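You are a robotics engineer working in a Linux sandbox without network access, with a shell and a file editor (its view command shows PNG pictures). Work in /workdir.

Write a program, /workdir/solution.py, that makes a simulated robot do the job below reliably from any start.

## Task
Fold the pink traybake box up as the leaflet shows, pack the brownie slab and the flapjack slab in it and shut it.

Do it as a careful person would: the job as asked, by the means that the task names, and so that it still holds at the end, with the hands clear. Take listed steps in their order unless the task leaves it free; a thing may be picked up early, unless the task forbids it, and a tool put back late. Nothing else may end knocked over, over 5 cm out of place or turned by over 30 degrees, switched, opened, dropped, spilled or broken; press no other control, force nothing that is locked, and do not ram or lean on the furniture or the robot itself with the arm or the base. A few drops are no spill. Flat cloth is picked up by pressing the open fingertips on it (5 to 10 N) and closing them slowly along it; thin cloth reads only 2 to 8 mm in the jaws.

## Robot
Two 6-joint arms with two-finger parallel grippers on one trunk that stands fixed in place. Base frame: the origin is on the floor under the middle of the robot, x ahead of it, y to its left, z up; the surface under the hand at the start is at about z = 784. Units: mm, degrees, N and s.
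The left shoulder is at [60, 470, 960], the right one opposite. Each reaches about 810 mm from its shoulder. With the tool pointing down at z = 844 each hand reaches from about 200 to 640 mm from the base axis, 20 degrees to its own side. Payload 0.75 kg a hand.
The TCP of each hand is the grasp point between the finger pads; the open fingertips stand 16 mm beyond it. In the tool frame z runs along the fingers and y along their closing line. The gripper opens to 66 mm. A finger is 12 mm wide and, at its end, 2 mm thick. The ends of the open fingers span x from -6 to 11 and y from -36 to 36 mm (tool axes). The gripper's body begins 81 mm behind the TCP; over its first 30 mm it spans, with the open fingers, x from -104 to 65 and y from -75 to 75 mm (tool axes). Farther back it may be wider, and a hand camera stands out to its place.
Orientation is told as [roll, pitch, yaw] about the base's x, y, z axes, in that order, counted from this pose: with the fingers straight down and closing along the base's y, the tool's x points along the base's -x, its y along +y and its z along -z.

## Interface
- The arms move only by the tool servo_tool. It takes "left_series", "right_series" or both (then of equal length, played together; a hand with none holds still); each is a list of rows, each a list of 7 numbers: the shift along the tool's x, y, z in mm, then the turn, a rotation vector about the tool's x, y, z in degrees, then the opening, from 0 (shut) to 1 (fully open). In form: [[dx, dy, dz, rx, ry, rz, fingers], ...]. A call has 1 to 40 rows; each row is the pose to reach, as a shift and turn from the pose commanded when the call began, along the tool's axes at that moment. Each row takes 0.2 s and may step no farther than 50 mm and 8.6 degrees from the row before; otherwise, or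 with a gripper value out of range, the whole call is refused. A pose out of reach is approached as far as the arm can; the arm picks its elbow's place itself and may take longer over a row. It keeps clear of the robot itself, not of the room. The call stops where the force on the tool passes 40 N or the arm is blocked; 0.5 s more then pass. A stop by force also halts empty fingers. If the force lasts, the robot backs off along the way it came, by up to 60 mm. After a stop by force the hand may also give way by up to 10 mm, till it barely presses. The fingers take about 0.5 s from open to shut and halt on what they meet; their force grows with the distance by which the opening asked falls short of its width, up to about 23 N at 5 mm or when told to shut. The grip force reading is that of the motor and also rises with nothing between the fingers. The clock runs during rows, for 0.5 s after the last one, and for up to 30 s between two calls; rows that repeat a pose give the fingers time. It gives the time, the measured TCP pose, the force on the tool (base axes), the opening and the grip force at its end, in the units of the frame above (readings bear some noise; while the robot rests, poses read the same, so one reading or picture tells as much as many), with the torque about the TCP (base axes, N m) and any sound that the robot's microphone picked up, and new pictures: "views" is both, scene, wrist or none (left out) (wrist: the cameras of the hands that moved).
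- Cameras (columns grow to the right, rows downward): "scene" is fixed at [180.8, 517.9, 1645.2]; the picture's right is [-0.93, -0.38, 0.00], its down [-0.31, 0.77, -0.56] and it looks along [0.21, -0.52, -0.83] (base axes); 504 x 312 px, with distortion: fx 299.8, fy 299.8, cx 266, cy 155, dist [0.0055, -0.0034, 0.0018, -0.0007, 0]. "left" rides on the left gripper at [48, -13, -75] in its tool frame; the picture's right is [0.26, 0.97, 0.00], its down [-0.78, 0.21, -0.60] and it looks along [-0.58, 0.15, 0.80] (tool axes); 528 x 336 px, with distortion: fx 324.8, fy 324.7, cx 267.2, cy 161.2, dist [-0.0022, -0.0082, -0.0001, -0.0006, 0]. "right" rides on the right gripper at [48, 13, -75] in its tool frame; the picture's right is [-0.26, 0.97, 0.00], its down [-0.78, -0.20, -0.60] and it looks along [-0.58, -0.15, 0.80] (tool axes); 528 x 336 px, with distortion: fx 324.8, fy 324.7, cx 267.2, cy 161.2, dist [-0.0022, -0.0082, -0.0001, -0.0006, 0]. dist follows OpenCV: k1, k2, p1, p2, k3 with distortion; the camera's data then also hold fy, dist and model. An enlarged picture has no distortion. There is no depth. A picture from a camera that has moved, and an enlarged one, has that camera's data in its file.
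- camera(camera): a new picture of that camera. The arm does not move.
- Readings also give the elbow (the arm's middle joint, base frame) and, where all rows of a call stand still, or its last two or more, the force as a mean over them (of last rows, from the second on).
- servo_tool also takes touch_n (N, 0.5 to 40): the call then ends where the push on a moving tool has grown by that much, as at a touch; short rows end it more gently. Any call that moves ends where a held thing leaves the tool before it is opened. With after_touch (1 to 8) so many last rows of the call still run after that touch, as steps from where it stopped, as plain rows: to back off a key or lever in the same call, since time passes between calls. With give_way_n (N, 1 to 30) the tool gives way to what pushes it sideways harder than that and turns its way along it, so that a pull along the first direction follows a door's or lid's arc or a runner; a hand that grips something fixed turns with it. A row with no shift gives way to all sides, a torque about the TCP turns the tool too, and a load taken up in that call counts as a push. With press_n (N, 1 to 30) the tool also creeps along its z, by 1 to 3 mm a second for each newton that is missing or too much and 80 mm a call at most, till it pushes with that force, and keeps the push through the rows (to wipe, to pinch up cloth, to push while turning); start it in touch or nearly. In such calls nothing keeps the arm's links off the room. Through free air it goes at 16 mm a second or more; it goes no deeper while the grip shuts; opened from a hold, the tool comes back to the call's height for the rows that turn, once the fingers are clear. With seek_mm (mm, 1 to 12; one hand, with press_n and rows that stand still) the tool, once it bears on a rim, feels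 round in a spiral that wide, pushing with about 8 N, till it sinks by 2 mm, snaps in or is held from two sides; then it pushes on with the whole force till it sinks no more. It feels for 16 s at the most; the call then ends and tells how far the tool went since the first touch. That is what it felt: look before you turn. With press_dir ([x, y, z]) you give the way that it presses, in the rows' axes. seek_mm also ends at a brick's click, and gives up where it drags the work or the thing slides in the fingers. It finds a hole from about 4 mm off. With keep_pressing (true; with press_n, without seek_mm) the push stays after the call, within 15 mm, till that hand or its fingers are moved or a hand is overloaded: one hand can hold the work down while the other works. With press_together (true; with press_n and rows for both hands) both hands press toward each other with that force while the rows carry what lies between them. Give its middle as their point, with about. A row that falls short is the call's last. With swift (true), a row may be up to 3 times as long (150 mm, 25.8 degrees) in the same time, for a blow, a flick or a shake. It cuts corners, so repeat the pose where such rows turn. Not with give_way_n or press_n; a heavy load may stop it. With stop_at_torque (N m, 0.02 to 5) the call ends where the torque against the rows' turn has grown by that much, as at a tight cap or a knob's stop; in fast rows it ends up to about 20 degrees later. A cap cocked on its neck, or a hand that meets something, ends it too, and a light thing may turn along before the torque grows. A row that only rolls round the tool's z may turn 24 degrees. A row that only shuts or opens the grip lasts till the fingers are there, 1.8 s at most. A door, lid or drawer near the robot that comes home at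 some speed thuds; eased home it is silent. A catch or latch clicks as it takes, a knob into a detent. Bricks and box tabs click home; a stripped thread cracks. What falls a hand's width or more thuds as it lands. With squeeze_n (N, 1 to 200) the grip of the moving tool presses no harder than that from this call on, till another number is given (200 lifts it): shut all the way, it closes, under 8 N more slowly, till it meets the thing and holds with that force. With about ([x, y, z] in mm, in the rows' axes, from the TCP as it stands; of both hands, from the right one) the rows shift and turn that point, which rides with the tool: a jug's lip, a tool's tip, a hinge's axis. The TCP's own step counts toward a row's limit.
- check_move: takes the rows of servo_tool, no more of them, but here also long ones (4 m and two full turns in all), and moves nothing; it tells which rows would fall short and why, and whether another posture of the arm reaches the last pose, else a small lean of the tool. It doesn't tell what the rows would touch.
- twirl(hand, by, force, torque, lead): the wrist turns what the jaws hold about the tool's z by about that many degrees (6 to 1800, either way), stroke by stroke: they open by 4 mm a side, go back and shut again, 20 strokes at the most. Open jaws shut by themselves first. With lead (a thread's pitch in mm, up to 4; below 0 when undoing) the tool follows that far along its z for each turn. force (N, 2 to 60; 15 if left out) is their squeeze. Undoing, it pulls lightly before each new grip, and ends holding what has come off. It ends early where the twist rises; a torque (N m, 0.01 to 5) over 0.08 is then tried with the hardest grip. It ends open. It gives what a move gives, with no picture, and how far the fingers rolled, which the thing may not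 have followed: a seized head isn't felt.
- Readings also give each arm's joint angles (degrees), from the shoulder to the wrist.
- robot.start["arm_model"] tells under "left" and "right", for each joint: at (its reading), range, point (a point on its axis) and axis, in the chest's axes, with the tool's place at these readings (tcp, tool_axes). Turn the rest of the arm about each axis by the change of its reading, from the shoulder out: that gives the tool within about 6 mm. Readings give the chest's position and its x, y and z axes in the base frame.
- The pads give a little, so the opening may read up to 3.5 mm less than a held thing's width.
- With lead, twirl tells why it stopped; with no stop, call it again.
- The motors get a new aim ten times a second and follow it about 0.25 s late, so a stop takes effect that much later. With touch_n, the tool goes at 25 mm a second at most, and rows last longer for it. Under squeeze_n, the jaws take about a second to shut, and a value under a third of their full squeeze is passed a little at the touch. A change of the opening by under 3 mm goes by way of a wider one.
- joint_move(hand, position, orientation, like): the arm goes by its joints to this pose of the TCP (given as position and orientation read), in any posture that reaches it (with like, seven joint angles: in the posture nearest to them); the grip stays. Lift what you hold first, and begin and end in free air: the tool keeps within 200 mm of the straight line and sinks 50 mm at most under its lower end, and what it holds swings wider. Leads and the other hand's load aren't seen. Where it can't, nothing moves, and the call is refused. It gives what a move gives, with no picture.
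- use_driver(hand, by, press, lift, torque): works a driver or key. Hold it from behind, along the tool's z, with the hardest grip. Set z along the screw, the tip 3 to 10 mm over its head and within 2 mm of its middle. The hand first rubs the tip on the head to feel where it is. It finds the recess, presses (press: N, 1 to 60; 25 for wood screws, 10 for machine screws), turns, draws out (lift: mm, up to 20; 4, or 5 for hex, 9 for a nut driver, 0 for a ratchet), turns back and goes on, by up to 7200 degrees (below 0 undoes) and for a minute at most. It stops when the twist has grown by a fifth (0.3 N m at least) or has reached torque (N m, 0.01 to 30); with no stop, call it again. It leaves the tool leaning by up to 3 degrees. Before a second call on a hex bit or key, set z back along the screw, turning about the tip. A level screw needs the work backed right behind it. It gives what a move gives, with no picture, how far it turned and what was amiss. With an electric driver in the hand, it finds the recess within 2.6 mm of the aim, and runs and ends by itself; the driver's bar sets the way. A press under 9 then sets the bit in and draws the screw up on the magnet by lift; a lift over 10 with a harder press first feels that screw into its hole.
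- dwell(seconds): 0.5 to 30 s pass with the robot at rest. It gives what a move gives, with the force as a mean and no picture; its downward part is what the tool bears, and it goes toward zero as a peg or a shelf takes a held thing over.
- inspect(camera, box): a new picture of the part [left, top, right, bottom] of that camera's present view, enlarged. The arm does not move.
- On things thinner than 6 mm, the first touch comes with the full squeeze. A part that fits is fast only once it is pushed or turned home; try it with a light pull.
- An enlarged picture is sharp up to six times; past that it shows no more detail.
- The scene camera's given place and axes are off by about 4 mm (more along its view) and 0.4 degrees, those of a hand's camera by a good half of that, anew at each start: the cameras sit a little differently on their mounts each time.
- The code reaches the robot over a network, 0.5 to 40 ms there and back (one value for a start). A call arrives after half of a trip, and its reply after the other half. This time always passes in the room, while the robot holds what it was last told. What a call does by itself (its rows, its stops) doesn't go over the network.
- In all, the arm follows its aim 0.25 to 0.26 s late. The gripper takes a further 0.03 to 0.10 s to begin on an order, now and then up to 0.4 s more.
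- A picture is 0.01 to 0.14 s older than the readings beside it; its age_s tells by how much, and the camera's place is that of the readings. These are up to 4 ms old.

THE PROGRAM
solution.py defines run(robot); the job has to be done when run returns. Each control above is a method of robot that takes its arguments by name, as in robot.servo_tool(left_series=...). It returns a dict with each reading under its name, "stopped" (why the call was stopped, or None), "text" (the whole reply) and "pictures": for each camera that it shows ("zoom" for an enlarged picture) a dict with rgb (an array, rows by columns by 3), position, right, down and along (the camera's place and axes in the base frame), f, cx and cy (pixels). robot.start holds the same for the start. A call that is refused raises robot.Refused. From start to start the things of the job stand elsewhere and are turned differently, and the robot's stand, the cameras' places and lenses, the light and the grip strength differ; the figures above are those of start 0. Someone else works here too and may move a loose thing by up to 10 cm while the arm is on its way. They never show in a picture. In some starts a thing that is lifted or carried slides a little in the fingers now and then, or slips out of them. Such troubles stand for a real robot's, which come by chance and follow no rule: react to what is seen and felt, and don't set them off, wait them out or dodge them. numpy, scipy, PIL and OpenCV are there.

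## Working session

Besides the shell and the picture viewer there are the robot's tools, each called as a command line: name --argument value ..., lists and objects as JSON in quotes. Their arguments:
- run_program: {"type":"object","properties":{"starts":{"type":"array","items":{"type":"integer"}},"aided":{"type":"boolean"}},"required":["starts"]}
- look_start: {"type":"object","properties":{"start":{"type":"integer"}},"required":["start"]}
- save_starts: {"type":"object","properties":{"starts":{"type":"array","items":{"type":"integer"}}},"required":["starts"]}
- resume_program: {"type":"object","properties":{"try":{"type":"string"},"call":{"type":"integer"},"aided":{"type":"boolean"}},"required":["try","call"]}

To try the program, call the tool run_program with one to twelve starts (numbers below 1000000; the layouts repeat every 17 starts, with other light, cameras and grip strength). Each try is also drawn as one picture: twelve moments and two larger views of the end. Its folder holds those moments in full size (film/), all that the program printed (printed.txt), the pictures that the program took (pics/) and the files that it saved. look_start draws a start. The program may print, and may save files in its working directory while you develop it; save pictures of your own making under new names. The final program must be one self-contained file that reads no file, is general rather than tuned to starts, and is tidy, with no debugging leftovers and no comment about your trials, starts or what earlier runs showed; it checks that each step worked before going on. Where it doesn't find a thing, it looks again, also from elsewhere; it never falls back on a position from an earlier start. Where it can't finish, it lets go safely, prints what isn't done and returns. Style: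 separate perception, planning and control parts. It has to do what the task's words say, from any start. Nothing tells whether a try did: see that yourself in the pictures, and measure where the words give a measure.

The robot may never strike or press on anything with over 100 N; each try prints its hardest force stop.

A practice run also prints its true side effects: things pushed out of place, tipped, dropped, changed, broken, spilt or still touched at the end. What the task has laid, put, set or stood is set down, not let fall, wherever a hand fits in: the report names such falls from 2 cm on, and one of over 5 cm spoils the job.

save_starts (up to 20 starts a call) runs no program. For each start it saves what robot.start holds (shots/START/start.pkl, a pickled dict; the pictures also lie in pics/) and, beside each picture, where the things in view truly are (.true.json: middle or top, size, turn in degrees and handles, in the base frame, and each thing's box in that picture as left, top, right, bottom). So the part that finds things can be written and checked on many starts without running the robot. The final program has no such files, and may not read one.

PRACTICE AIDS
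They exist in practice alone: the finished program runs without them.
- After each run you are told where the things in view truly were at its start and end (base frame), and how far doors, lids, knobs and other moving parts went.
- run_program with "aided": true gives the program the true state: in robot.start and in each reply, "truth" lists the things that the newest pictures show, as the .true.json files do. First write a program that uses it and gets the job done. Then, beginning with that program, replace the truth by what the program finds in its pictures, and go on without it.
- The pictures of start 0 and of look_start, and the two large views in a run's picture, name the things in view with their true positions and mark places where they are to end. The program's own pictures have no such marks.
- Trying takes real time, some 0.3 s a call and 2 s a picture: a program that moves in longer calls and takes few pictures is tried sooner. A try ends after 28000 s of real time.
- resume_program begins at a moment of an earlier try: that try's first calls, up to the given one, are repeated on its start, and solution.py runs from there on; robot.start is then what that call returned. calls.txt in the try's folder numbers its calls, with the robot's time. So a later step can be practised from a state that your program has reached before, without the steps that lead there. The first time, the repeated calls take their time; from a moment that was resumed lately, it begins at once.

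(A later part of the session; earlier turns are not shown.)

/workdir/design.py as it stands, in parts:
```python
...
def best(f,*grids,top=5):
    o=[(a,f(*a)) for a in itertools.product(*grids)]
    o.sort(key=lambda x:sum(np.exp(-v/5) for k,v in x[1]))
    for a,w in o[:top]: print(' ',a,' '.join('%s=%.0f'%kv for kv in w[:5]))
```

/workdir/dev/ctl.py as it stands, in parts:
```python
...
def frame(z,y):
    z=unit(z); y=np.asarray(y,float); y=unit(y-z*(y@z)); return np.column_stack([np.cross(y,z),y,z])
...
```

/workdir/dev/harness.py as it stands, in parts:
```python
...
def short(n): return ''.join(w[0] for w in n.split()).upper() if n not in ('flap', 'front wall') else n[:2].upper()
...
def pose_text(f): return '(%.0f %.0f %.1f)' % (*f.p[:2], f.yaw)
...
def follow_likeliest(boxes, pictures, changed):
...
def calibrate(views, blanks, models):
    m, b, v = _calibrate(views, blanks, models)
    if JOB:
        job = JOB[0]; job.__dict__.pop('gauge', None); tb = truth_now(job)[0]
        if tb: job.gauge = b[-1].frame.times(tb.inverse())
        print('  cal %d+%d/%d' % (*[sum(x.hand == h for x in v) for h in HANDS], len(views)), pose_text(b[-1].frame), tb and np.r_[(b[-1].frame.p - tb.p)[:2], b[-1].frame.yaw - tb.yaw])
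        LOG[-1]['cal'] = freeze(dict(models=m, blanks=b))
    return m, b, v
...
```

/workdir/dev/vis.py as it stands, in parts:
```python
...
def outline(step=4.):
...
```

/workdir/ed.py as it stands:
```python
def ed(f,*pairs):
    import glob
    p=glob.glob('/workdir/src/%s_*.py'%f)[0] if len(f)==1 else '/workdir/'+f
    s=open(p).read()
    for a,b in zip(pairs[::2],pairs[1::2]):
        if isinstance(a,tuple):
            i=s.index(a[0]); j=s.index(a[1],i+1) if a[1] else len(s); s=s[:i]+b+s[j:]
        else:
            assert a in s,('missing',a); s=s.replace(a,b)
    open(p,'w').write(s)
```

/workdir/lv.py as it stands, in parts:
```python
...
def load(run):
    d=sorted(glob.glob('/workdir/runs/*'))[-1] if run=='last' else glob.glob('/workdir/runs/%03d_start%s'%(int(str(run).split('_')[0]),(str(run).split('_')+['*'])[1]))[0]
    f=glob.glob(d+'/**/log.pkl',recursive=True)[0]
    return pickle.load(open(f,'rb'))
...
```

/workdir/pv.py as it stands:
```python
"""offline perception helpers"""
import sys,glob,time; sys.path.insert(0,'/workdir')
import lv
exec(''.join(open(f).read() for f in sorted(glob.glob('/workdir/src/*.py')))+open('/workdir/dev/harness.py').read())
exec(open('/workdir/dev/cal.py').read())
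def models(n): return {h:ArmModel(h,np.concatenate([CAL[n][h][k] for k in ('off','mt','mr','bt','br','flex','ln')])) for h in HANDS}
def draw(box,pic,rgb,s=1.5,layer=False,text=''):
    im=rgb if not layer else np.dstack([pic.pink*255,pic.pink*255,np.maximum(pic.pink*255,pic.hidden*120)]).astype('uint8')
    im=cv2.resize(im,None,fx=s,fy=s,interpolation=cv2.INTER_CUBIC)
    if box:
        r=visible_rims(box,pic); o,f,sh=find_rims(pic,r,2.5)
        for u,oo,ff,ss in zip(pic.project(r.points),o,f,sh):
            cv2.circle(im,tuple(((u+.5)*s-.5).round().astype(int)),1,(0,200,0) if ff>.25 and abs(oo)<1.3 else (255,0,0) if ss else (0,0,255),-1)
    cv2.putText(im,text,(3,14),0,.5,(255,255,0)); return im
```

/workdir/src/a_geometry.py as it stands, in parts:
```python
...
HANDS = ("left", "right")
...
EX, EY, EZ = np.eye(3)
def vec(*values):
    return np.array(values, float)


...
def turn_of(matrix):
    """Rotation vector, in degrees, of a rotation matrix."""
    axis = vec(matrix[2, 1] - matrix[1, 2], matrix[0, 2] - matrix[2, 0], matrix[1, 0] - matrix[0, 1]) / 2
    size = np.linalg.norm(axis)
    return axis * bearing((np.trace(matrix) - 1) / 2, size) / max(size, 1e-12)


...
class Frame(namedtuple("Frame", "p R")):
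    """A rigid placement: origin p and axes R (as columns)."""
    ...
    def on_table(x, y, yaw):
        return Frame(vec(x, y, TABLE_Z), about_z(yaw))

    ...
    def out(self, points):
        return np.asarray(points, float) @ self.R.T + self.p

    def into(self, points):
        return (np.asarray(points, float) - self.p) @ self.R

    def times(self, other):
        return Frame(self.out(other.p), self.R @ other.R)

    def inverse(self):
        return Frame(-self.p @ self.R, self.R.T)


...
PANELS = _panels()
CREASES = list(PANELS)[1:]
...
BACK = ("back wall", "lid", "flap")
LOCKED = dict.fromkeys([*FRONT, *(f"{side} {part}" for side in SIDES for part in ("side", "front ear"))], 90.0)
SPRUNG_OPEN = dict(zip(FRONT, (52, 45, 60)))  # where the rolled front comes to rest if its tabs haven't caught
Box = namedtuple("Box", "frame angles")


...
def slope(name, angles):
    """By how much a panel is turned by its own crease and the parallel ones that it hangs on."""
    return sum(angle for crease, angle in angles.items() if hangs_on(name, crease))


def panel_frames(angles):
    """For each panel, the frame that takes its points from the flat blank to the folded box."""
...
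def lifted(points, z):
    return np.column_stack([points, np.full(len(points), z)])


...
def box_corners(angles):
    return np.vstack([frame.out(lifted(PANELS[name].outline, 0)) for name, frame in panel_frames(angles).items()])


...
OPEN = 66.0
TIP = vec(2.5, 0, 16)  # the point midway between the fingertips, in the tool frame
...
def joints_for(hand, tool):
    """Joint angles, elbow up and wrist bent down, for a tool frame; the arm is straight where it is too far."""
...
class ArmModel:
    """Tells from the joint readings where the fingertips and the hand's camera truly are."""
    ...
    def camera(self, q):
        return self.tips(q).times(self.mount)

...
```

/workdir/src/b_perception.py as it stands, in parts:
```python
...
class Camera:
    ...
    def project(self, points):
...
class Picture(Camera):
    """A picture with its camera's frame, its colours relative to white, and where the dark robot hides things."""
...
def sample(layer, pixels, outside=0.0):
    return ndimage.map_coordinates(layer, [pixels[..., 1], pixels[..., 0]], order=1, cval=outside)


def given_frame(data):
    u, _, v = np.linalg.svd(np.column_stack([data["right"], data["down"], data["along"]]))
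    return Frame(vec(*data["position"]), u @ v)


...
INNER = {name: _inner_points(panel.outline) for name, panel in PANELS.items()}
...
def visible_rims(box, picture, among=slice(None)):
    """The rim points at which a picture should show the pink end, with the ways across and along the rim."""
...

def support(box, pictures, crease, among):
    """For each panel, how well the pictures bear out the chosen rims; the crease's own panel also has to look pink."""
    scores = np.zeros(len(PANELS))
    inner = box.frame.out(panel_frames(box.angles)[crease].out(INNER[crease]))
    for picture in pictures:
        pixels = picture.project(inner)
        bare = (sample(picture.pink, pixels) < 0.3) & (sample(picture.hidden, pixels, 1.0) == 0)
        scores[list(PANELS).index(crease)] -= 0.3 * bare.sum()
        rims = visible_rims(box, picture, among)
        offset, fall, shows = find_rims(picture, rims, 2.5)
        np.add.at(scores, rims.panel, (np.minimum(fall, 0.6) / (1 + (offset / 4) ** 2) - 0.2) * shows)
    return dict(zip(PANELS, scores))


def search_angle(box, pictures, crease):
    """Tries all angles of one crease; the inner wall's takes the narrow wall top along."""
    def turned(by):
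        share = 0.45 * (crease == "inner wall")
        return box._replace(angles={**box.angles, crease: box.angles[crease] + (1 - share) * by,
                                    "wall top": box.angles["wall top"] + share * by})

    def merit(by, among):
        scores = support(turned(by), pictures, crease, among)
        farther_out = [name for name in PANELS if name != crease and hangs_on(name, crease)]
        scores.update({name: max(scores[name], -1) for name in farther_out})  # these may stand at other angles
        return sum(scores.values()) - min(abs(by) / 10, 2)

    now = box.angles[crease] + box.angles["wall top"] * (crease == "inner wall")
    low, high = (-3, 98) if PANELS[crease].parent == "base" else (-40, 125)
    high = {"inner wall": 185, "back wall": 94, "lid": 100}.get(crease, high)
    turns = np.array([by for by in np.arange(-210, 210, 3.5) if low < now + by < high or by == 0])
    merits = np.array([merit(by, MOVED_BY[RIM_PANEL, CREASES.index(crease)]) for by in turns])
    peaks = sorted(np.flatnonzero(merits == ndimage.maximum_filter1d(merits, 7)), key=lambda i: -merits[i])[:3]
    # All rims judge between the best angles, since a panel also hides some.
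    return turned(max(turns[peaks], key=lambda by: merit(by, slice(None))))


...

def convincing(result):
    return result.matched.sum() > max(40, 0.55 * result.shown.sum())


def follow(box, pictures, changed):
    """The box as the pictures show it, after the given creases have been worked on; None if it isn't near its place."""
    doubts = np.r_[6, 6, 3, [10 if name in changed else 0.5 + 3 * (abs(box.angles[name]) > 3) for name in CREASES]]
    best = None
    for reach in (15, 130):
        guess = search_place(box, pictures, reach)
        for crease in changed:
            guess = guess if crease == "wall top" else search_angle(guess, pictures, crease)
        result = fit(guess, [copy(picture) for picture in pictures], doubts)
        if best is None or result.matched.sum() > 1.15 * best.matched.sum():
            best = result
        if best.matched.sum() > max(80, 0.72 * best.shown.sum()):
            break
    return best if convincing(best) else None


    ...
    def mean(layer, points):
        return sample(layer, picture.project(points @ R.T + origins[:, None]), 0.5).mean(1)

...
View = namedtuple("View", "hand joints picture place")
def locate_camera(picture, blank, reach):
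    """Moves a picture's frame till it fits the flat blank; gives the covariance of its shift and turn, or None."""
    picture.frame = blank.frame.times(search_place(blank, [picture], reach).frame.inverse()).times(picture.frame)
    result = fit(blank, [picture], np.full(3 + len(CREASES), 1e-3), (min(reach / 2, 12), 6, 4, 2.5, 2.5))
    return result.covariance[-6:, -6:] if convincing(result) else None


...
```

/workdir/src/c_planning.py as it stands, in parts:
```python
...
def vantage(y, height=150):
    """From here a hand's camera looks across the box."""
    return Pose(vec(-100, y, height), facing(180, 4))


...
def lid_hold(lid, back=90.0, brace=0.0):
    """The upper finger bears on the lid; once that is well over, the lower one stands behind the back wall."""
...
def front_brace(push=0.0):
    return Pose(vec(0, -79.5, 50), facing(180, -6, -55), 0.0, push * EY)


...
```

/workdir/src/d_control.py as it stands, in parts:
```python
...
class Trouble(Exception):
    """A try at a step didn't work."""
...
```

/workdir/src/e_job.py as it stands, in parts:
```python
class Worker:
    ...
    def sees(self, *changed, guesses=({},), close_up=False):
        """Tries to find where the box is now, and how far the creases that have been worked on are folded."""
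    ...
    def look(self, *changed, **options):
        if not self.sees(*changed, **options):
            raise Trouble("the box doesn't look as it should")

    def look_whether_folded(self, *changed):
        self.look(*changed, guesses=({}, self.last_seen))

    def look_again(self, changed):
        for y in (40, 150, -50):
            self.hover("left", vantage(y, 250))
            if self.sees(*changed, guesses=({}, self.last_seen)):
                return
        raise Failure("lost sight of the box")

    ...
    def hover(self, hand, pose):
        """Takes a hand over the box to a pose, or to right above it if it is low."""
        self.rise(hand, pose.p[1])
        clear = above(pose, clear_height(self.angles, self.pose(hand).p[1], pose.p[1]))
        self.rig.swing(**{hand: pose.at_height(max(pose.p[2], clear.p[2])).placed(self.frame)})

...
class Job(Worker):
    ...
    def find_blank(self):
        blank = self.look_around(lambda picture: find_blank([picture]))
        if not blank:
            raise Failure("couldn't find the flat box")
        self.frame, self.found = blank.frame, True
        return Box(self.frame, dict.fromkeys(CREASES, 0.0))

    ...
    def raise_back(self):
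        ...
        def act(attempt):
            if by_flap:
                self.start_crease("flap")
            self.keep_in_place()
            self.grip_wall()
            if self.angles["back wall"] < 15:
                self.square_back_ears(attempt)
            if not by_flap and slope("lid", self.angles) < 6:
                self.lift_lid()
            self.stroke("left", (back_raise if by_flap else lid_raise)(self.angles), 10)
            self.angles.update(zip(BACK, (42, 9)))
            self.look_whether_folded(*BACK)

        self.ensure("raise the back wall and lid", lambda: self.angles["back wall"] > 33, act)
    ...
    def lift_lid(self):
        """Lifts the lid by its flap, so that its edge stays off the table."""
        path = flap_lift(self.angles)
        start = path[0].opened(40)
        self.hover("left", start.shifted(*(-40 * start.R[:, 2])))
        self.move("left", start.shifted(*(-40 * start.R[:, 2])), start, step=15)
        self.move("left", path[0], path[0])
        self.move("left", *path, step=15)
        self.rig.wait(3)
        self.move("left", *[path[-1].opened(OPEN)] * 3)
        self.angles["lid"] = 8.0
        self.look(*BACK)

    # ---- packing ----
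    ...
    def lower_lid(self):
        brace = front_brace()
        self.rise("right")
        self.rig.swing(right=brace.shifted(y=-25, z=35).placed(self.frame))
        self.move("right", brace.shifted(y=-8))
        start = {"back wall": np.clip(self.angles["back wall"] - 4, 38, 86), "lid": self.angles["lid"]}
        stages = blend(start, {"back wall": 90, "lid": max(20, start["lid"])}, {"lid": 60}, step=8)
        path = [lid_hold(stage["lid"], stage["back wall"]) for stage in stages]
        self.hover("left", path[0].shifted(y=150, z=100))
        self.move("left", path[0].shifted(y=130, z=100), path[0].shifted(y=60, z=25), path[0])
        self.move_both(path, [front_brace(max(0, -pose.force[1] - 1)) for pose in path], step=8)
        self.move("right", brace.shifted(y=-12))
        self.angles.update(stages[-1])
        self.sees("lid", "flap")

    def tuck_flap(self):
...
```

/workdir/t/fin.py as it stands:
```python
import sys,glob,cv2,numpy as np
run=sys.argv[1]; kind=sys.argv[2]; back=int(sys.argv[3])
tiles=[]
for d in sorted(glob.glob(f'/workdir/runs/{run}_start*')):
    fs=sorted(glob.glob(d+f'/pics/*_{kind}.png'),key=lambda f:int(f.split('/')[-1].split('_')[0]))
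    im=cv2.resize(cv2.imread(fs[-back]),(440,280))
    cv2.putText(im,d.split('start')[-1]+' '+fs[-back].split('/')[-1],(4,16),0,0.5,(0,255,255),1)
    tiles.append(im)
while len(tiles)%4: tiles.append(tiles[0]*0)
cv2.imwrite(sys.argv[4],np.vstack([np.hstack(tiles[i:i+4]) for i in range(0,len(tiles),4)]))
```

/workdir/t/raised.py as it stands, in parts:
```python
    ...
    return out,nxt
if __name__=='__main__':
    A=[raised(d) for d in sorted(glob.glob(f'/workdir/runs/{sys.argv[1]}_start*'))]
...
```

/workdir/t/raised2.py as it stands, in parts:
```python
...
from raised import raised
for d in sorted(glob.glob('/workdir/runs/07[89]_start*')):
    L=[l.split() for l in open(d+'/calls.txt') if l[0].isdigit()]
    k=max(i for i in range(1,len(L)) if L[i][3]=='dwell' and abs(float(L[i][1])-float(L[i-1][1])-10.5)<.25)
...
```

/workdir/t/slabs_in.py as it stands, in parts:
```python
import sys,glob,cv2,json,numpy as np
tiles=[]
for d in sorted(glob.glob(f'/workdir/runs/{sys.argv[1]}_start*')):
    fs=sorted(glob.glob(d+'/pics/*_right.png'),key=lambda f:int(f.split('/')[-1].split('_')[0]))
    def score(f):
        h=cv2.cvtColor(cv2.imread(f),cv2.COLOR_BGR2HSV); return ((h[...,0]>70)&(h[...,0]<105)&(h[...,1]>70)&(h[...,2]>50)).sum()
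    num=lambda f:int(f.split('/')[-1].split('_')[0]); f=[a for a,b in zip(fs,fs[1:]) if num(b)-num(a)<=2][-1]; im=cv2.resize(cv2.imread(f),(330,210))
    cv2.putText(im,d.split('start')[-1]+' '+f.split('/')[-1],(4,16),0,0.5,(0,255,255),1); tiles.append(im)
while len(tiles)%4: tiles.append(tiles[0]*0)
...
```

```bash
cd /workdir; cat > recal.py <<'EOF'
"""calibration of a clean run, redone from its stored pictures"""
from pv import *
import json,os,pickle
def data(f):
    d=json.load(open(f[:-3]+'json')); d['rgb']=cv2.imread(f)[...,::-1].copy(); return d
def joints(hand,d):
    tips=given_frame(d).times(ArmModel(hand).mount.inverse())
    return joints_for(hand,Frame(tips.p-tips.R@TIP,tips.R))
def recal(run):
    cache=run+'/recal.pkl'
    if not os.path.exists(cache):
        F=sorted(glob.glob(run+'/pics/*.png'))[3:]; s=''.join(os.path.basename(f)[4] for f in F)
        import re
        M={h:ArmModel(h) for h in HANDS}; blanks=[]; views=[]; given=scene=given_frame(data(F[0]))
        for m in re.finditer('l{5,}r{5,}',s):
            b=find_blank([Picture(data(F[m.start()-1]),scene,(1.5,.05))]); b=Box(b.frame,dict.fromkeys(CREASES,0.))
            for f in F[m.start():m.end()]:
                h=os.path.basename(f)[4:-4]; d=data(f); q=joints(h,d); views.append(View(h,q,Picture(d,M[h].camera(q),(10,3)),len(blanks)))
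            M,blanks,views=calibrate(views,blanks+[b],M)
            p=Picture(data(F[m.end()+1]),given,(6,.4)); locate_camera(p,blanks[-1],36); scene=p.frame
        pickle.dump(({h:M[h].errors for h in HANDS},tuple(scene),len(views)),open(cache,'wb'))
    E,scene,n=pickle.load(open(cache,'rb')); M={h:ArmModel(h,E[h]) for h in HANDS}
    def pic(n):
        f=glob.glob(run+'/pics/%03d_*.png'%n)[0]; h=os.path.basename(f)[4:-4]; d=data(f)
        p=Picture(d,Frame(*scene),(1.5,.05)) if h=='zoom' else Picture(d,M[h].camera(joints(h,d)),(1.2,.25)); p.rgb=d['rgb']; return p
    return pic
def state(back,lid,flap=55): return {**dict.fromkeys(CREASES,88.),**LOCKED,'near wing':95.,'far wing':95.,**dict(zip(BACK,(back,lid,flap)))}
def told(r): return r and (pose_text(r.box.frame),[round(r.box.angles[c]) for c in BACK],int(r.matched.sum()),int(r.shown.sum()),round(r.matched.sum()/r.shown.sum(),2))
EOF
cat > t/f1.py <<'EOF'
import sys; sys.path.insert(0,"/workdir")
from recal import *
pic=recal('/workdir/runs/079_start903778')
r=follow(Box(Frame.on_table(402,-42,0),state(0,0)),[pic(588),pic(587)],['lid']); print(told(r)); F=r.box.frame
for g in ((42,9),(7,6),(42,9,50),(42,9,60),(7,6,60),(10,3,58)):
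    print(g,told(follow(Box(F,state(*g)),[pic(607),pic(606)],list(BACK))))
for ns in ((635,),(640,639),(643,642),(646,645),(686,)):
    for g in ((90,90,90),(42,9),(90,60)):
        print(ns,g,told(follow(Box(F,state(*g)),[pic(n) for n in ns],list(BACK))))
EOF
time python3 t/f1.py
```

```text
('(401 -49 0.4)', [0, 5, 60], 464, 512, np.float64(0.91))
(42, 9) ('(400 -49 0.1)', [44, 7, 68], 305, 361, np.float64(0.84))
(7, 6) ('(400 -49 0.1)', [44, 7, 68], 304, 361, np.float64(0.84))
(42, 9, 50) ('(400 -49 0.1)', [44, 7, 68], 315, 361, np.float64(0.87))
(42, 9, 60) ('(400 -49 0.1)', [44, 6, 68], 302, 356, np.float64(0.85))
(7, 6, 60) ('(400 -49 0.1)', [44, 7, 68], 304, 361, np.float64(0.84))
(10, 3, 58) ('(400 -49 0.1)', [44, 7, 68], 312, 361, np.float64(0.86))
(635,) (90, 90, 90) None
(635,) (42, 9) None
(635,) (90, 60) None
(640, 639) (90, 90, 90) None
(640, 639) (42, 9) None
(640, 639) (90, 60) None
(643, 642) (90, 90, 90) None
(643, 642) (42, 9) None
(643, 642) (90, 60) None
(646, 645) (90, 90, 90) None
(646, 645) (42, 9) ('(419 -160 -0.4)', [12, 33, 118], 358, 401, np.float64(0.89))
(646, 645) (90, 60) None
(686,) (90, 90, 90) ('(433 -113 -0.5)', [94, 84, 90], 128, 167, np.float64(0.77))
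(686,) (42, 9) ('(433 -113 -0.5)', [17, 39, 52], 147, 164, np.float64(0.9))
(686,) (90, 60) None
real	0m50.880s
user	0m50.200s
sys	0m0.824s
```

```bash
cd /workdir; cat > t/f2.py <<'EOF'
import sys; sys.path.insert(0,"/workdir")
from recal import *
run='/workdir/runs/079_start903778'
pic=recal(run)
cam=Camera(data(run+'/pics/000_scene.png'),pic(607).frame)
def crop(n,box):
    d=data(run+'/pics/%d_zoom.png'%n); k=d['f']/cam.focal[0]; c=cam.centre+(vec(*d['rgb'].shape[1::-1])/2-(d['cx'],d['cy']))/k
    px=cam.project(box.frame.out(box_corners(box.angles)))
    print('   crop',n,'centre',c,'zoom %.2f'%k,'| expected',(px.min(0)+px.max(0))/2,'%.2f'%(1/((np.ptp(px,axis=0)+16)/cam.size).max()))
b=Box(Frame.on_table(402,-47,0),state(0,0,60))
for ns,ch,up in (((577,576),['lid','near wing','far wing','flap'],{}),((582,580,581),[],{}),((588,587),['lid','near back ear','far back ear'],{}),((597,596),list(BACK),{'lid':8}),((607,606),list(BACK),{'back wall':42,'lid':9})):
    old=b; b=b._replace(angles={**b.angles,**up}); crop(ns[0],b)
    for g in ([b,old] if ns[0]==607 else [b]):
        t=time.time(); r=follow(g,[pic(n) for n in ns],ch); print(ns,told(r),{short(c):round(a) for c,a in r.box.angles.items() if 'wing' in c or 'back ear' in c},'%.1fs'%(time.time()-t))
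    b=r.box
crop(621,b._replace(angles=state(90,60,68)))
crop(640,b._replace(angles=state(90,90,68)))
for n in (619,): print(b.frame.into(pic(n).frame.p), lid_hold(60).p, Frame(lid_hold(60).p,lid_hold(60).R).times(ArmModel('left').mount).p)
for n in (620,): print(b.frame.into(pic(n).frame.p), Frame(front_brace().p-12*EY,front_brace().R).times(ArmModel('right').mount).p)
for n in (635,639): print(b.frame.into(pic(n).frame.p), Frame(vantage(0,250).p,vantage(0).R).times(ArmModel('left').mount).p,turn_of(pic(n).frame.R@Frame(vantage(0,250).p,vantage(0).R).times(ArmModel('left').mount).R.T))
EOF
time python3 t/f2.py
```

```text
   crop 577 centre [267.5 165. ] zoom 3.06 | expected [268.4 165.1] 3.08
(577, 576) ('(401 -50 0.6)', [0, 1, 62], 272, 298, np.float64(0.91)) {'NW': 92, 'NBE': 90, 'FW': 94, 'FBE': 88} 1.4s
   crop 582 centre [267.5 165.1] zoom 3.05 | expected [267.8 165.5] 3.05
(582, 580, 581) ('(402 -50 0.3)', [1, 2, 62], 323, 343, np.float64(0.94)) {'NW': 93, 'NBE': 92, 'FW': 95, 'FBE': 88} 0.3s
   crop 588 centre [268.6 164.5] zoom 3.02 | expected [268.4 164.8] 3.02
(588, 587) ('(402 -49 0.5)', [0, 4, 61], 467, 510, np.float64(0.92)) {'NW': 93, 'NBE': 87, 'FW': 95, 'FBE': 87} 1.0s
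   crop 597 centre [267.6 162.5] zoom 2.91 | expected [268.  162.9] 2.92
(597, 596) ('(401 -49 0.2)', [5, 10, -29], 307, 347, np.float64(0.88)) {'NW': 92, 'NBE': 91, 'FW': 94, 'FBE': 87} 1.1s
   crop 607 centre [269.6 151.6] zoom 2.41 | expected [270.  151.8] 2.42
(607, 606) ('(402 -49 -0.1)', [42, 50, -1], 203, 321, np.float64(0.63)) {'NW': 92, 'NBE': 92, 'FW': 94, 'FBE': 87} 2.3s
(607, 606) ('(402 -49 -0.1)', [43, 55, -36], 200, 315, np.float64(0.63)) {'NW': 92, 'NBE': 92, 'FW': 94, 'FBE': 87} 2.4s
   crop 621 centre [276.6 176. ] zoom 3.91 | expected [276.8 179.4] 4.24
   crop 640 centre [276.5 179. ] zoom 4.23 | expected [276.8 179.4] 4.24
[-25.9 126.  149.2] [ 0.7 52.8 71.8] [-50.6  94.9 149.6]
[ -33.1 -181.   110.5] [ -53.7 -156.4  108. ]
[-149.3   13.   342.6] [-138.8  -12.7  343.7] [-15.4  -7.2   1.1]
[-143.4   40.7  343.3] [-138.8  -12.7  343.7] [-7.6 -4.   0.5]
real	0m9.363s
user	0m9.429s
sys	0m0.124s
```

```bash
cd /workdir; cat > t/f3.py <<'EOF'
import sys; sys.path.insert(0,"/workdir")
from recal import *
from multiprocessing import Pool
def groups(d):
    L=[l.split() for l in open(d+'/calls.txt') if l[0].isdigit()]
    shots=[i for i in range(len(L)) if L[i][3] in('camera','inspect')]
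    P=sorted(glob.glob(d+'/pics/*.png')); P=[int(os.path.basename(f)[:3]) for f in P[len(P)-len(shots):]]
    G=[]
    for j,(i,n) in enumerate(zip(shots,P)):
        if j and shots[j-1]==i-1: G[-1][1].append(n)
        else: G.append((i,[n]))
    k=max(i for i in range(1,len(L)) if L[i][3]=='dwell' and abs(float(L[i][1])-float(L[i-1][1])-10.5)<.25)
    j=min(j for j in range(len(G)) if G[j][0]>k)
    return [g[1] for g in G],j
def bare(box,p):
    px=p.project(box.frame.out(panel_frames(box.angles)['lid'].out(INNER['lid']))); sh=sample(p.hidden,px,1.0)==0
    return int(((sample(p.pink,px)<.3)&sh).sum()),int(sh.sum())
def brief(r): return 'None' if not r else '%s %d %.2f'%([round(r.box.angles[c]) for c in BACK],r.matched.sum(),r.matched.sum()/r.shown.sum())
def one(d):
    pic=recal(d); G,j=groups(d); P=lambda i:[pic(n) for n in G[i]]
    b=follow(Box(Frame.on_table(402,-47,0),state(0,0,58)),P(j-4),['lid','near wing','far wing','flap']).box
    b=follow(b,P(j-3),[]).box; b0=follow(b,P(j-2),['lid','near back ear','far back ear']).box; o=d[-6:]+' fl%.0f'%b0.angles['flap']
    for ch in (list(BACK),list(BACK[:2])):
        b=b0; o+=' ||'
        for i,up in ((j-1,{'lid':8}),(j,{'back wall':42,'lid':9})):
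            g=b._replace(angles={**b.angles,**up}); r=follow_likeliest([g,b] if i==j else [g],P(i),ch); o+=' '+brief(r)+';'; b=r.box if r else g
    g=b._replace(angles={**b.angles,'back wall':90,'lid':60}); r=follow(g,P(j+1 if '903778' in d else -2),['lid']); o+=' LOW '+brief(r); b=r.box if r else g
    g=b._replace(angles={**b.angles,**dict.fromkeys(BACK,90)}); r=follow(g,P(-1),list(BACK)); o+=' SHUT '+brief(r)+str(r and bare(r.box,P(-1)[0]))
    g=b._replace(angles={**b.angles,'back wall':42,'lid':9}); r=follow(g,P(-1),list(BACK)); o+=' OPEN '+brief(r)
    return o.replace(', ',',')
if __name__=='__main__':
    with Pool(2) as p:
        for o in p.imap(one,sorted(glob.glob('/workdir/runs/07[89]_start*'))): print(o,flush=True)
EOF
time OMP_NUM_THREADS=1 python3 t/f3.py
```

```text
art166 fl62 || [8,6,54] 276 0.93; [43,7,54] 270 0.94; || [8,6,54] 276 0.92; [44,6,54] 268 0.94; LOW [91,57,57] 180 0.88 SHUT [89,91,90] 175 0.95(3,178) OPEN [90,87,57] 147 0.94
art167 fl65 || [5,9,54] 304 0.94; [42,8,56] 123 0.88; || [6,9,54] 305 0.94; [43,7,56] 120 0.91; LOW [91,60,54] 178 0.89 SHUT [89,90,61] 240 0.98(4,179) OPEN [89,90,65] 211 0.98
art168 fl63 || [6,8,54] 329 0.92; [42,9,55] 346 0.90; || [6,8,54] 331 0.92; [42,9,55] 345 0.90; LOW [91,59,56] 232 0.95 SHUT [89,91,90] 194 0.97(2,179) OPEN [89,91,57] 166 0.81
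art169 fl65 || [7,7,56] 247 0.91; [40,11,60] 246 0.91; || [8,6,56] 241 0.91; [41,10,60] 242 0.90; LOW [91,61,60] 173 0.88 SHUT [89,91,66] 199 0.96(3,175) OPEN [89,91,60] 200 0.97
art170 fl62 || [8,6,55] 257 0.90; [41,11,54] 345 0.92; || [8,5,55] 251 0.88; [41,11,54] 341 0.91; LOW [90,60,53] 223 0.93 SHUT [90,90,90] 211 0.98(2,178) OPEN [90,90,56] 182 0.82
art171 fl63 || [7,7,55] 257 0.92; [43,7,54] 251 0.91; || [8,6,55] 256 0.92; [44,6,54] 251 0.90; LOW [90,61,54] 163 0.96 SHUT [90,90,60] 242 0.96(2,179) OPEN [90,93,54] 210 0.96
art172 fl65 || [5,9,55] 343 0.93; [44,7,55] 124 0.95; || [5,9,55] 339 0.92; [42,10,55] 130 0.96; LOW [91,59,55] 196 0.93 SHUT [90,90,60] 235 0.97(6,178) OPEN [90,90,62] 208 0.97
art173 fl62 || [7,7,55] 274 0.95; [45,6,55] 292 0.95; || [8,6,55] 271 0.94; [45,5,55] 291 0.95; LOW [91,60,57] 211 0.93 SHUT [89,91,66] 195 0.98(3,178) OPEN [89,91,53] 163 0.79
art174 fl62 || [6,8,54] 331 0.96; [42,9,54] 281 0.85; || [7,8,54] 331 0.96; [42,9,54] 281 0.85; LOW [91,61,57] 201 0.93 SHUT [90,90,90] 206 0.96(2,176) OPEN [90,90,67] 205 0.96
art175 fl64 || [6,8,55] 357 0.91; [42,8,56] 359 0.92; || [6,8,55] 363 0.93; [42,8,56] 358 0.91; LOW [91,60,57] 206 0.95 SHUT [89,91,60] 236 0.98(4,177) OPEN [89,90,68] 206 0.97
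art176 fl63 || [7,8,55] 347 0.94; [43,8,54] 88 0.83; || [7,7,55] 345 0.94; [43,8,54] 87 0.83; LOW [90,60,54] 180 0.82 SHUT [90,91,90] 208 0.96(2,178) OPEN [90,91,86] 213 0.96
art177 fl63 || [9,5,56] 279 0.86; [44,6,54] 289 0.86; || [9,5,56] 292 0.90; [44,6,54] 286 0.85; LOW [91,60,55] 254 0.91 SHUT [90,90,90] 208 0.92(4,178) OPEN [90,90,87] 208 0.92
art178 fl63 || [8,5,55] 303 0.95; [43,7,58] 110 0.85; || [8,5,56] 303 0.95; [43,7,57] 107 0.84; LOW [90,62,55] 176 0.97 SHUT [90,90,90] 198 0.96(2,178) OPEN [90,91,57] 169 0.79
art179 fl63 || [2,10,44] 206 0.82; [40,11,54] 160 0.94; || [6,8,54] 270 0.94; [40,11,54] 159 0.94; LOW [90,57,54] 137 0.91 SHUT [90,90,66] 208 0.98(2,173) OPEN [90,90,85] 208 0.98
art180 fl63 || [10,3,54] 298 0.94; [42,9,53] 175 0.90; || [10,2,54] 298 0.93; [44,6,55] 178 0.88; LOW [90,61,53] 196 0.94 SHUT [89,91,66] 194 0.97(2,175) OPEN [90,90,59] 224 0.97
art181 fl64 || [6,8,56] 312 0.93; [43,7,55] 316 0.91; || [7,7,56] 308 0.92; [42,9,55] 323 0.92; LOW [91,59,57] 227 0.96 SHUT [89,91,90] 184 0.94(2,174) OPEN [89,91,67] 190 0.97
art182 fl61 || [9,5,54] 268 0.85; [42,8,53] 274 0.86; || [9,4,55] 279 0.88; [43,8,53] 272 0.89; LOW [90,61,57] 136 0.96 SHUT [90,90,-29] 168 0.94(3,175) OPEN [90,91,57] 169 0.96
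art183 fl61 || [7,8,53] 330 0.93; [41,9,53] 334 0.95; || [7,8,53] 328 0.92; [41,9,53] 326 0.94; LOW [91,60,56] 207 0.95 SHUT [89,91,90] 163 0.96(3,178) OPEN [89,91,56] 163 0.96
274906 fl64 || [5,9,55] 235 0.85; None; || [5,9,55] 229 0.83; None; LOW [90,58,53] 142 0.84 SHUT [89,91,60] 203 0.97(4,174) OPEN [89,91,55] 181 0.82
t50321 fl64 || [6,8,54] 260 0.89; [44,6,55] 116 0.94; || [6,8,55] 261 0.89; [44,6,55] 117 0.94; LOW [91,60,55] 148 0.88 SHUT [90,90,60] 233 0.95(3,178) OPEN [90,90,62] 202 0.94
618453 fl62 || [6,8,54] 311 0.89; [42,8,55] 323 0.88; || [6,8,54] 313 0.90; [42,8,55] 318 0.87; LOW [91,59,56] 220 0.95 SHUT [89,91,60] 223 0.98(3,180) OPEN [89,91,63] 195 0.98
903778 fl61 || [4,10,-29] 302 0.87; [44,6,68] 306 0.86; || [5,9,54] 333 0.91; [43,8,67] 314 0.87; LOW None SHUT [96,83,63] 153 0.81(38,144) OPEN [11,-36,67] 126 0.88
real	5m51.332s
user	11m24.713s
sys	0m4.432s
```

```bash
cd /workdir; grep -n -A8 '^def slope\|^def box_corners\|^def panel_frames' src/a_geometry.py; grep -n -A10 '^def blend' src/*.py; cat > /tmp/e.py <<'EOF'
import sys; sys.path.insert(0,'/workdir')
from ed import ed
ed('a','''haven't caught
''','''haven't caught
LID_UP = dict(zip(BACK, (42, 9)))  # where the raised back wall and lid come to rest
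''')
ed('b',('def support(box','        rims = visible_rims(box, picture, among)'),'''def bare_points(box, picture, name):
    """Which points inside a panel show in a picture without being pink."""
    pixels = picture.project(box.frame.out(panel_frames(box.angles)[name].out(INNER[name])))
    return (sample(picture.pink, pixels) < 0.3) & (sample(picture.hidden, pixels, 1.0) == 0)


def support(box, pictures, crease, among):
    """For each panel, how well the pictures bear out the chosen rims; the crease's own panel also has to look pink."""
    scores = np.zeros(len(PANELS))
    for picture in pictures:
        scores[list(PANELS).index(crease)] -= 0.3 * bare_points(box, picture, crease).sum()
''',
'''    now = box.angles[crease] + box''','''    def above_table(by):
        return panel_frames(turned(by).angles)[crease].out(lifted(PANELS[crease].outline, 0))[:, 2].min() > -15

    now = box.angles[crease] + box''',
'''if low < now + by < high or by == 0])''','''if low < now + by < high and above_table(by) or by == 0])''',
('def convincing','def follow(box'),'''def convincing(result):
    share = 0.7 if result.box.angles["front wall"] > 80 else 0.55  # standing walls show their rims better
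    return result.matched.sum() > max(40, share * result.shown.sum())


def lid_is_missing(box, pictures):
    """Whether an open tray has passed for a shut box, which has the same outline."""
    return slope("lid", box.angles) > 165 and max(bare_points(box, picture, "lid").mean() for picture in pictures) > 0.1


''',
'''    return best if convincing(best) else None''','''    return best if convincing(best) and not lid_is_missing(best.box, pictures) else None''')
ed('e','''        for y in (40, 150, -50):
            self.hover("left", vantage(y, 250))
            if self.sees(*changed, guesses=({}, self.last_seen)):
''','''        guesses = [{}, self.last_seen] + [LID_UP] * ("back wall" in changed)
        for y in (40, 150, -50, -120):
            self.hover("left", vantage(y, 250))
            if self.sees(*changed, guesses=guesses):
''',
'''            self.angles.update(zip(BACK, (42, 9)))
            self.look_whether_folded(*BACK)
''','''            self.angles.update(LID_UP)
            self.hover("left", vantage(110, 250))
            self.look_whether_folded(*(BACK if by_flap else BACK[:2]))
''',
'''        self.angles["lid"] = 8.0
        self.look(*BACK)
''','''        self.angles["lid"] = 8.0
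        self.look("back wall", "lid")
''',
'''        start = {"back wall": np.clip(self.angles["back wall"] - 4, 38, 86), "lid": self.angles["lid"]}
''','''        back = np.clip(self.angles["back wall"] - 4, 38, 86)
        start = {"back wall": back, "lid": max(slope("lid", self.angles) - 4 - back, 5)}
''',
'''        self.sees("lid", "flap")
''','''        self.look("lid")
        if slope("lid", self.angles) < 135:
            raise Trouble("the lid hasn't come over")
''')
EOF
python3 /tmp/e.py; awk 'length>120' src/*.py; grep -n -A4 '^def parked' src/c_planning.py
```

```text
157:def slope(name, angles):
158-    """By how much a panel is turned by its own crease and the parallel ones that it hangs on."""
159-    return sum(angle for crease, angle in angles.items() if hangs_on(name, crease))
160-
161-
162:def panel_frames(angles):
163-    """For each panel, the frame that takes its points from the flat blank to the folded box."""
164-    frames = {"base": Frame(np.zeros(3), np.eye(3))}
165-    for name, panel in PANELS.items():
166-        if panel.parent:
167-            R = turn(np.cross(panel.outward, EZ) * angles.get(name, 0.0))
168-            frames[name] = frames[panel.parent].times(Frame(panel.hinge - R @ panel.hinge, R))
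169-    return frames
170-
--
182:def box_corners(angles):
183-    return np.vstack([frame.out(lifted(PANELS[name].outline, 0)) for name, frame in panel_frames(angles).items()])
184-
185-
186-def rest_angle(held_at):
187-    """Where a crease springs back to after it has been held at an angle for some seconds."""
188-    return 0.64 * max(0.0, held_at - 12)
189-
190-
src/c_planning.py:206:def blend(*stages, step=10.0):
src/c_planning.py-207-    """Sets of crease angles that lead through the given ones in small steps."""
src/c_planning.py-208-    out = [stages[0]]
src/c_planning.py-209-    for goal in stages[1:]:
src/c_planning.py-210-        start = out[-1]
src/c_planning.py-211-        count = int(np.ceil(max(abs(goal[name] - start[name]) for name in goal) / step))
src/c_planning.py-212-        out += [{**start, **{name: start[name] + (goal[name] - start[name]) * i / count for name in goal}}
src/c_planning.py-213-                for i in range(1, count + 1)]
src/c_planning.py-214-    return out
src/c_planning.py-215-
src/c_planning.py-216-
35:def parked(hand):
36-    return Pose(vec(340, -430 * MIRROR[hand], TABLE_Z + 220), facing(180))
37-
38-
39-def within_reach(hand, pose, length=588, most=60):
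```

```bash
cd /workdir; python3 t/fin.py 079 left 1 pics/f1.png; python3 t/slabs_in.py 079 pics/f2.png; cat dry.py | head -70
```

```text
"""dry.py [x y yaw]: run the built solution.py on a fake robot, report clearances"""
import sys,pickle,numpy as np
G={'__name__':'sol'}; exec(compile(open('/workdir/solution.py').read(),'solution.py','exec'),G); globals().update({k:v for k,v in G.items() if k[0]!='_'})
G['DRY']=True; G['VERBOSE']=0
def surf(P):
    h=ConvexHull(P); E={tuple(sorted((s[i],s[j]))) for s in h.simplices for i,j in ((0,1),(1,2),(0,2))}
    return np.vstack([np.linspace(P[a],P[b],int(np.linalg.norm(P[a]-P[b])/12)+2) for a,b in E])
FS=surf(FINGER.points); PS=np.vstack([surf(s.points) for s in PALM])
def pts(p): return np.vstack([(FS+p.gap/2*EY)*(1,s,1) for s in (1,-1)]+[PS])@p.R.T+p.p
def fill(o):
    g=np.mgrid[o[:,0].min():o[:,0].max():10,o[:,1].min():o[:,1].max():10].reshape(2,-1).T
    return lifted(np.vstack([rim_points(o,4),[p for p in g if cv2.pointPolygonTest(o.astype('float32'),tuple(map(float,p)),False)>=0] or o]),1.4)
PP={n:fill(p.outline) for n,p in PANELS.items()}
FR=[]
class Fake:
    Refused=RuntimeError
    def __init__(s): s.start=pickle.load(open('/workdir/shots/11/start.pkl','rb'))
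    def attach(s,job): s.job=job
    def dwell(s,**k): return {}
F=Fake(); SEQ={}; F.t=0; F.mv=[]
_c=Arm.command
def command(a,pose,moving=True):
    SEQ.setdefault(a.hand,[]).append(pose); return _c(a,pose,moving)
Arm.command=command
def send(rig,commands,options):
    job=JOB[0]; n=len(next(iter(SEQ.values()),[])); W={}
    def note(k,v,lim):
        if v<lim: W[k]=min(W.get(k,1e9),v)
    fr=panel_frames(job.angles); names=[f.name for f in traceback.extract_stack()]
    mv=[]; f=sys._getframe()
    while f:
        if f.f_code.co_name in('act','pinch') and 'name' in f.f_locals and not mv: mv=[f.f_locals['name']]
        f=f.f_back
    if 'raise_front' in names or 'lock_tabs' in names or 'grip_wall' in names: mv=['front wall']
    if {'hold_lid_flat','lower_lid','tuck_flap','press_lid'}&set(names) or ({'raise_back','raise_lid'}&set(names) and 'stroke' in names): mv=mv+['back wall']
    if 'swing' in names or 'hold' in names: mv=[]
    for i in range(n):
        P={h:SEQ[h][i] if h in SEQ else rig.arms[h].pose for h in HANDS}
        P={h:p.opened(60) if p.gap==0 and 'pinch' in names and h=='left' else p for h,p in P.items()}
        note('hands',hand_distance((pts(P['left'])-P['right'].p)@P['right'].R,P['right'].gap).min(),16)
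        for h in SEQ:
            p=P[h]; X=pts(p); q=rig.arms[h].model.readings_for(p)
            note(h[0]+'.elbow',q[2],30); note(h[0]+'.q4',q[4],15); note(h[0]+'.q4max',124-q[4],4); note(h[0]+'.q3',172-abs(q[3]),40); note(h[0]+'.q5',172-abs(q[5]),12)
            note(h[0]+'.platform',np.maximum(X[:,0]-182,X[:,2]-833).min(),15); note(h[0]+'.palmz',X[-len(PS):,2].min()-784,20)
            note(h[0]+'.apron',np.maximum(500-X[:,1],X[:,2]-867).min(),15)
            note(h[0]+'.leaflet',(590+(X[:,2]-784)*.35-X[:,0]).min(),0)
            if 'drag' not in names or 'hold' in names or 'grip_wall' in names:
                for m in PANELS:
                    Q=fr[m].out(PP[m])
                    if any(hangs_on(m,c) for c in mv) or Q[:,2].max()<4: continue
                    note(h[0]+':'+short(m),hand_distance((job.frame.out(Q)-p.p)@p.R,p.gap).min()-1.4,3)
    F.t+=.2*len(next(iter(commands.values())))+.5; rig.reply={'clock':F.t}
    if W: print('  ',where(),' '.join('%s=%.0f'%kv for kv in W.items()))
    for h,c in commands.items():
        a=rig.arms[h]; a.commanded=Frame(*c[-1][:2]); a.joints=a.model.readings_for(a.pose)
        a.width=max(a.pose.gap,56 if 'pinch' in names and 'park' not in names else 46 if a.pose.gap==33 and h=='right' else 8 if job.locked and h=='right' and 15<a.pose.p[2]-784<40 else 0)
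    rig.clicked|='press_edge' in names
    SEQ.clear()
Rig._send=send
def wait(rig,s): F.t+=s
Rig.wait=wait
def jump(rig,h,p):
    a=rig.arms[h]; a.joints=a.model.readings_for(p); a.restart(a.pose.gap,chain(h,a.joints).tool)
Rig.jump=jump
import json
N=int(sys.argv[1]); T={}
for c in ('scene','left','right'): T.update({t['name']:t for t in json.load(open('/workdir/shots/%d/pics/000_%s.true.json'%(N,c)))['things']})
SL={n:Frame.on_table(*T[n+' slab']['centre'][:2],T[n+' slab']['yaw']-90) if n+' slab' in T else Frame.on_table(330,-150,0) for n in SLABS}
def look(job,*ch,guesses=({},),close_up=False):
    job.angles.update(guesses[-1])
```

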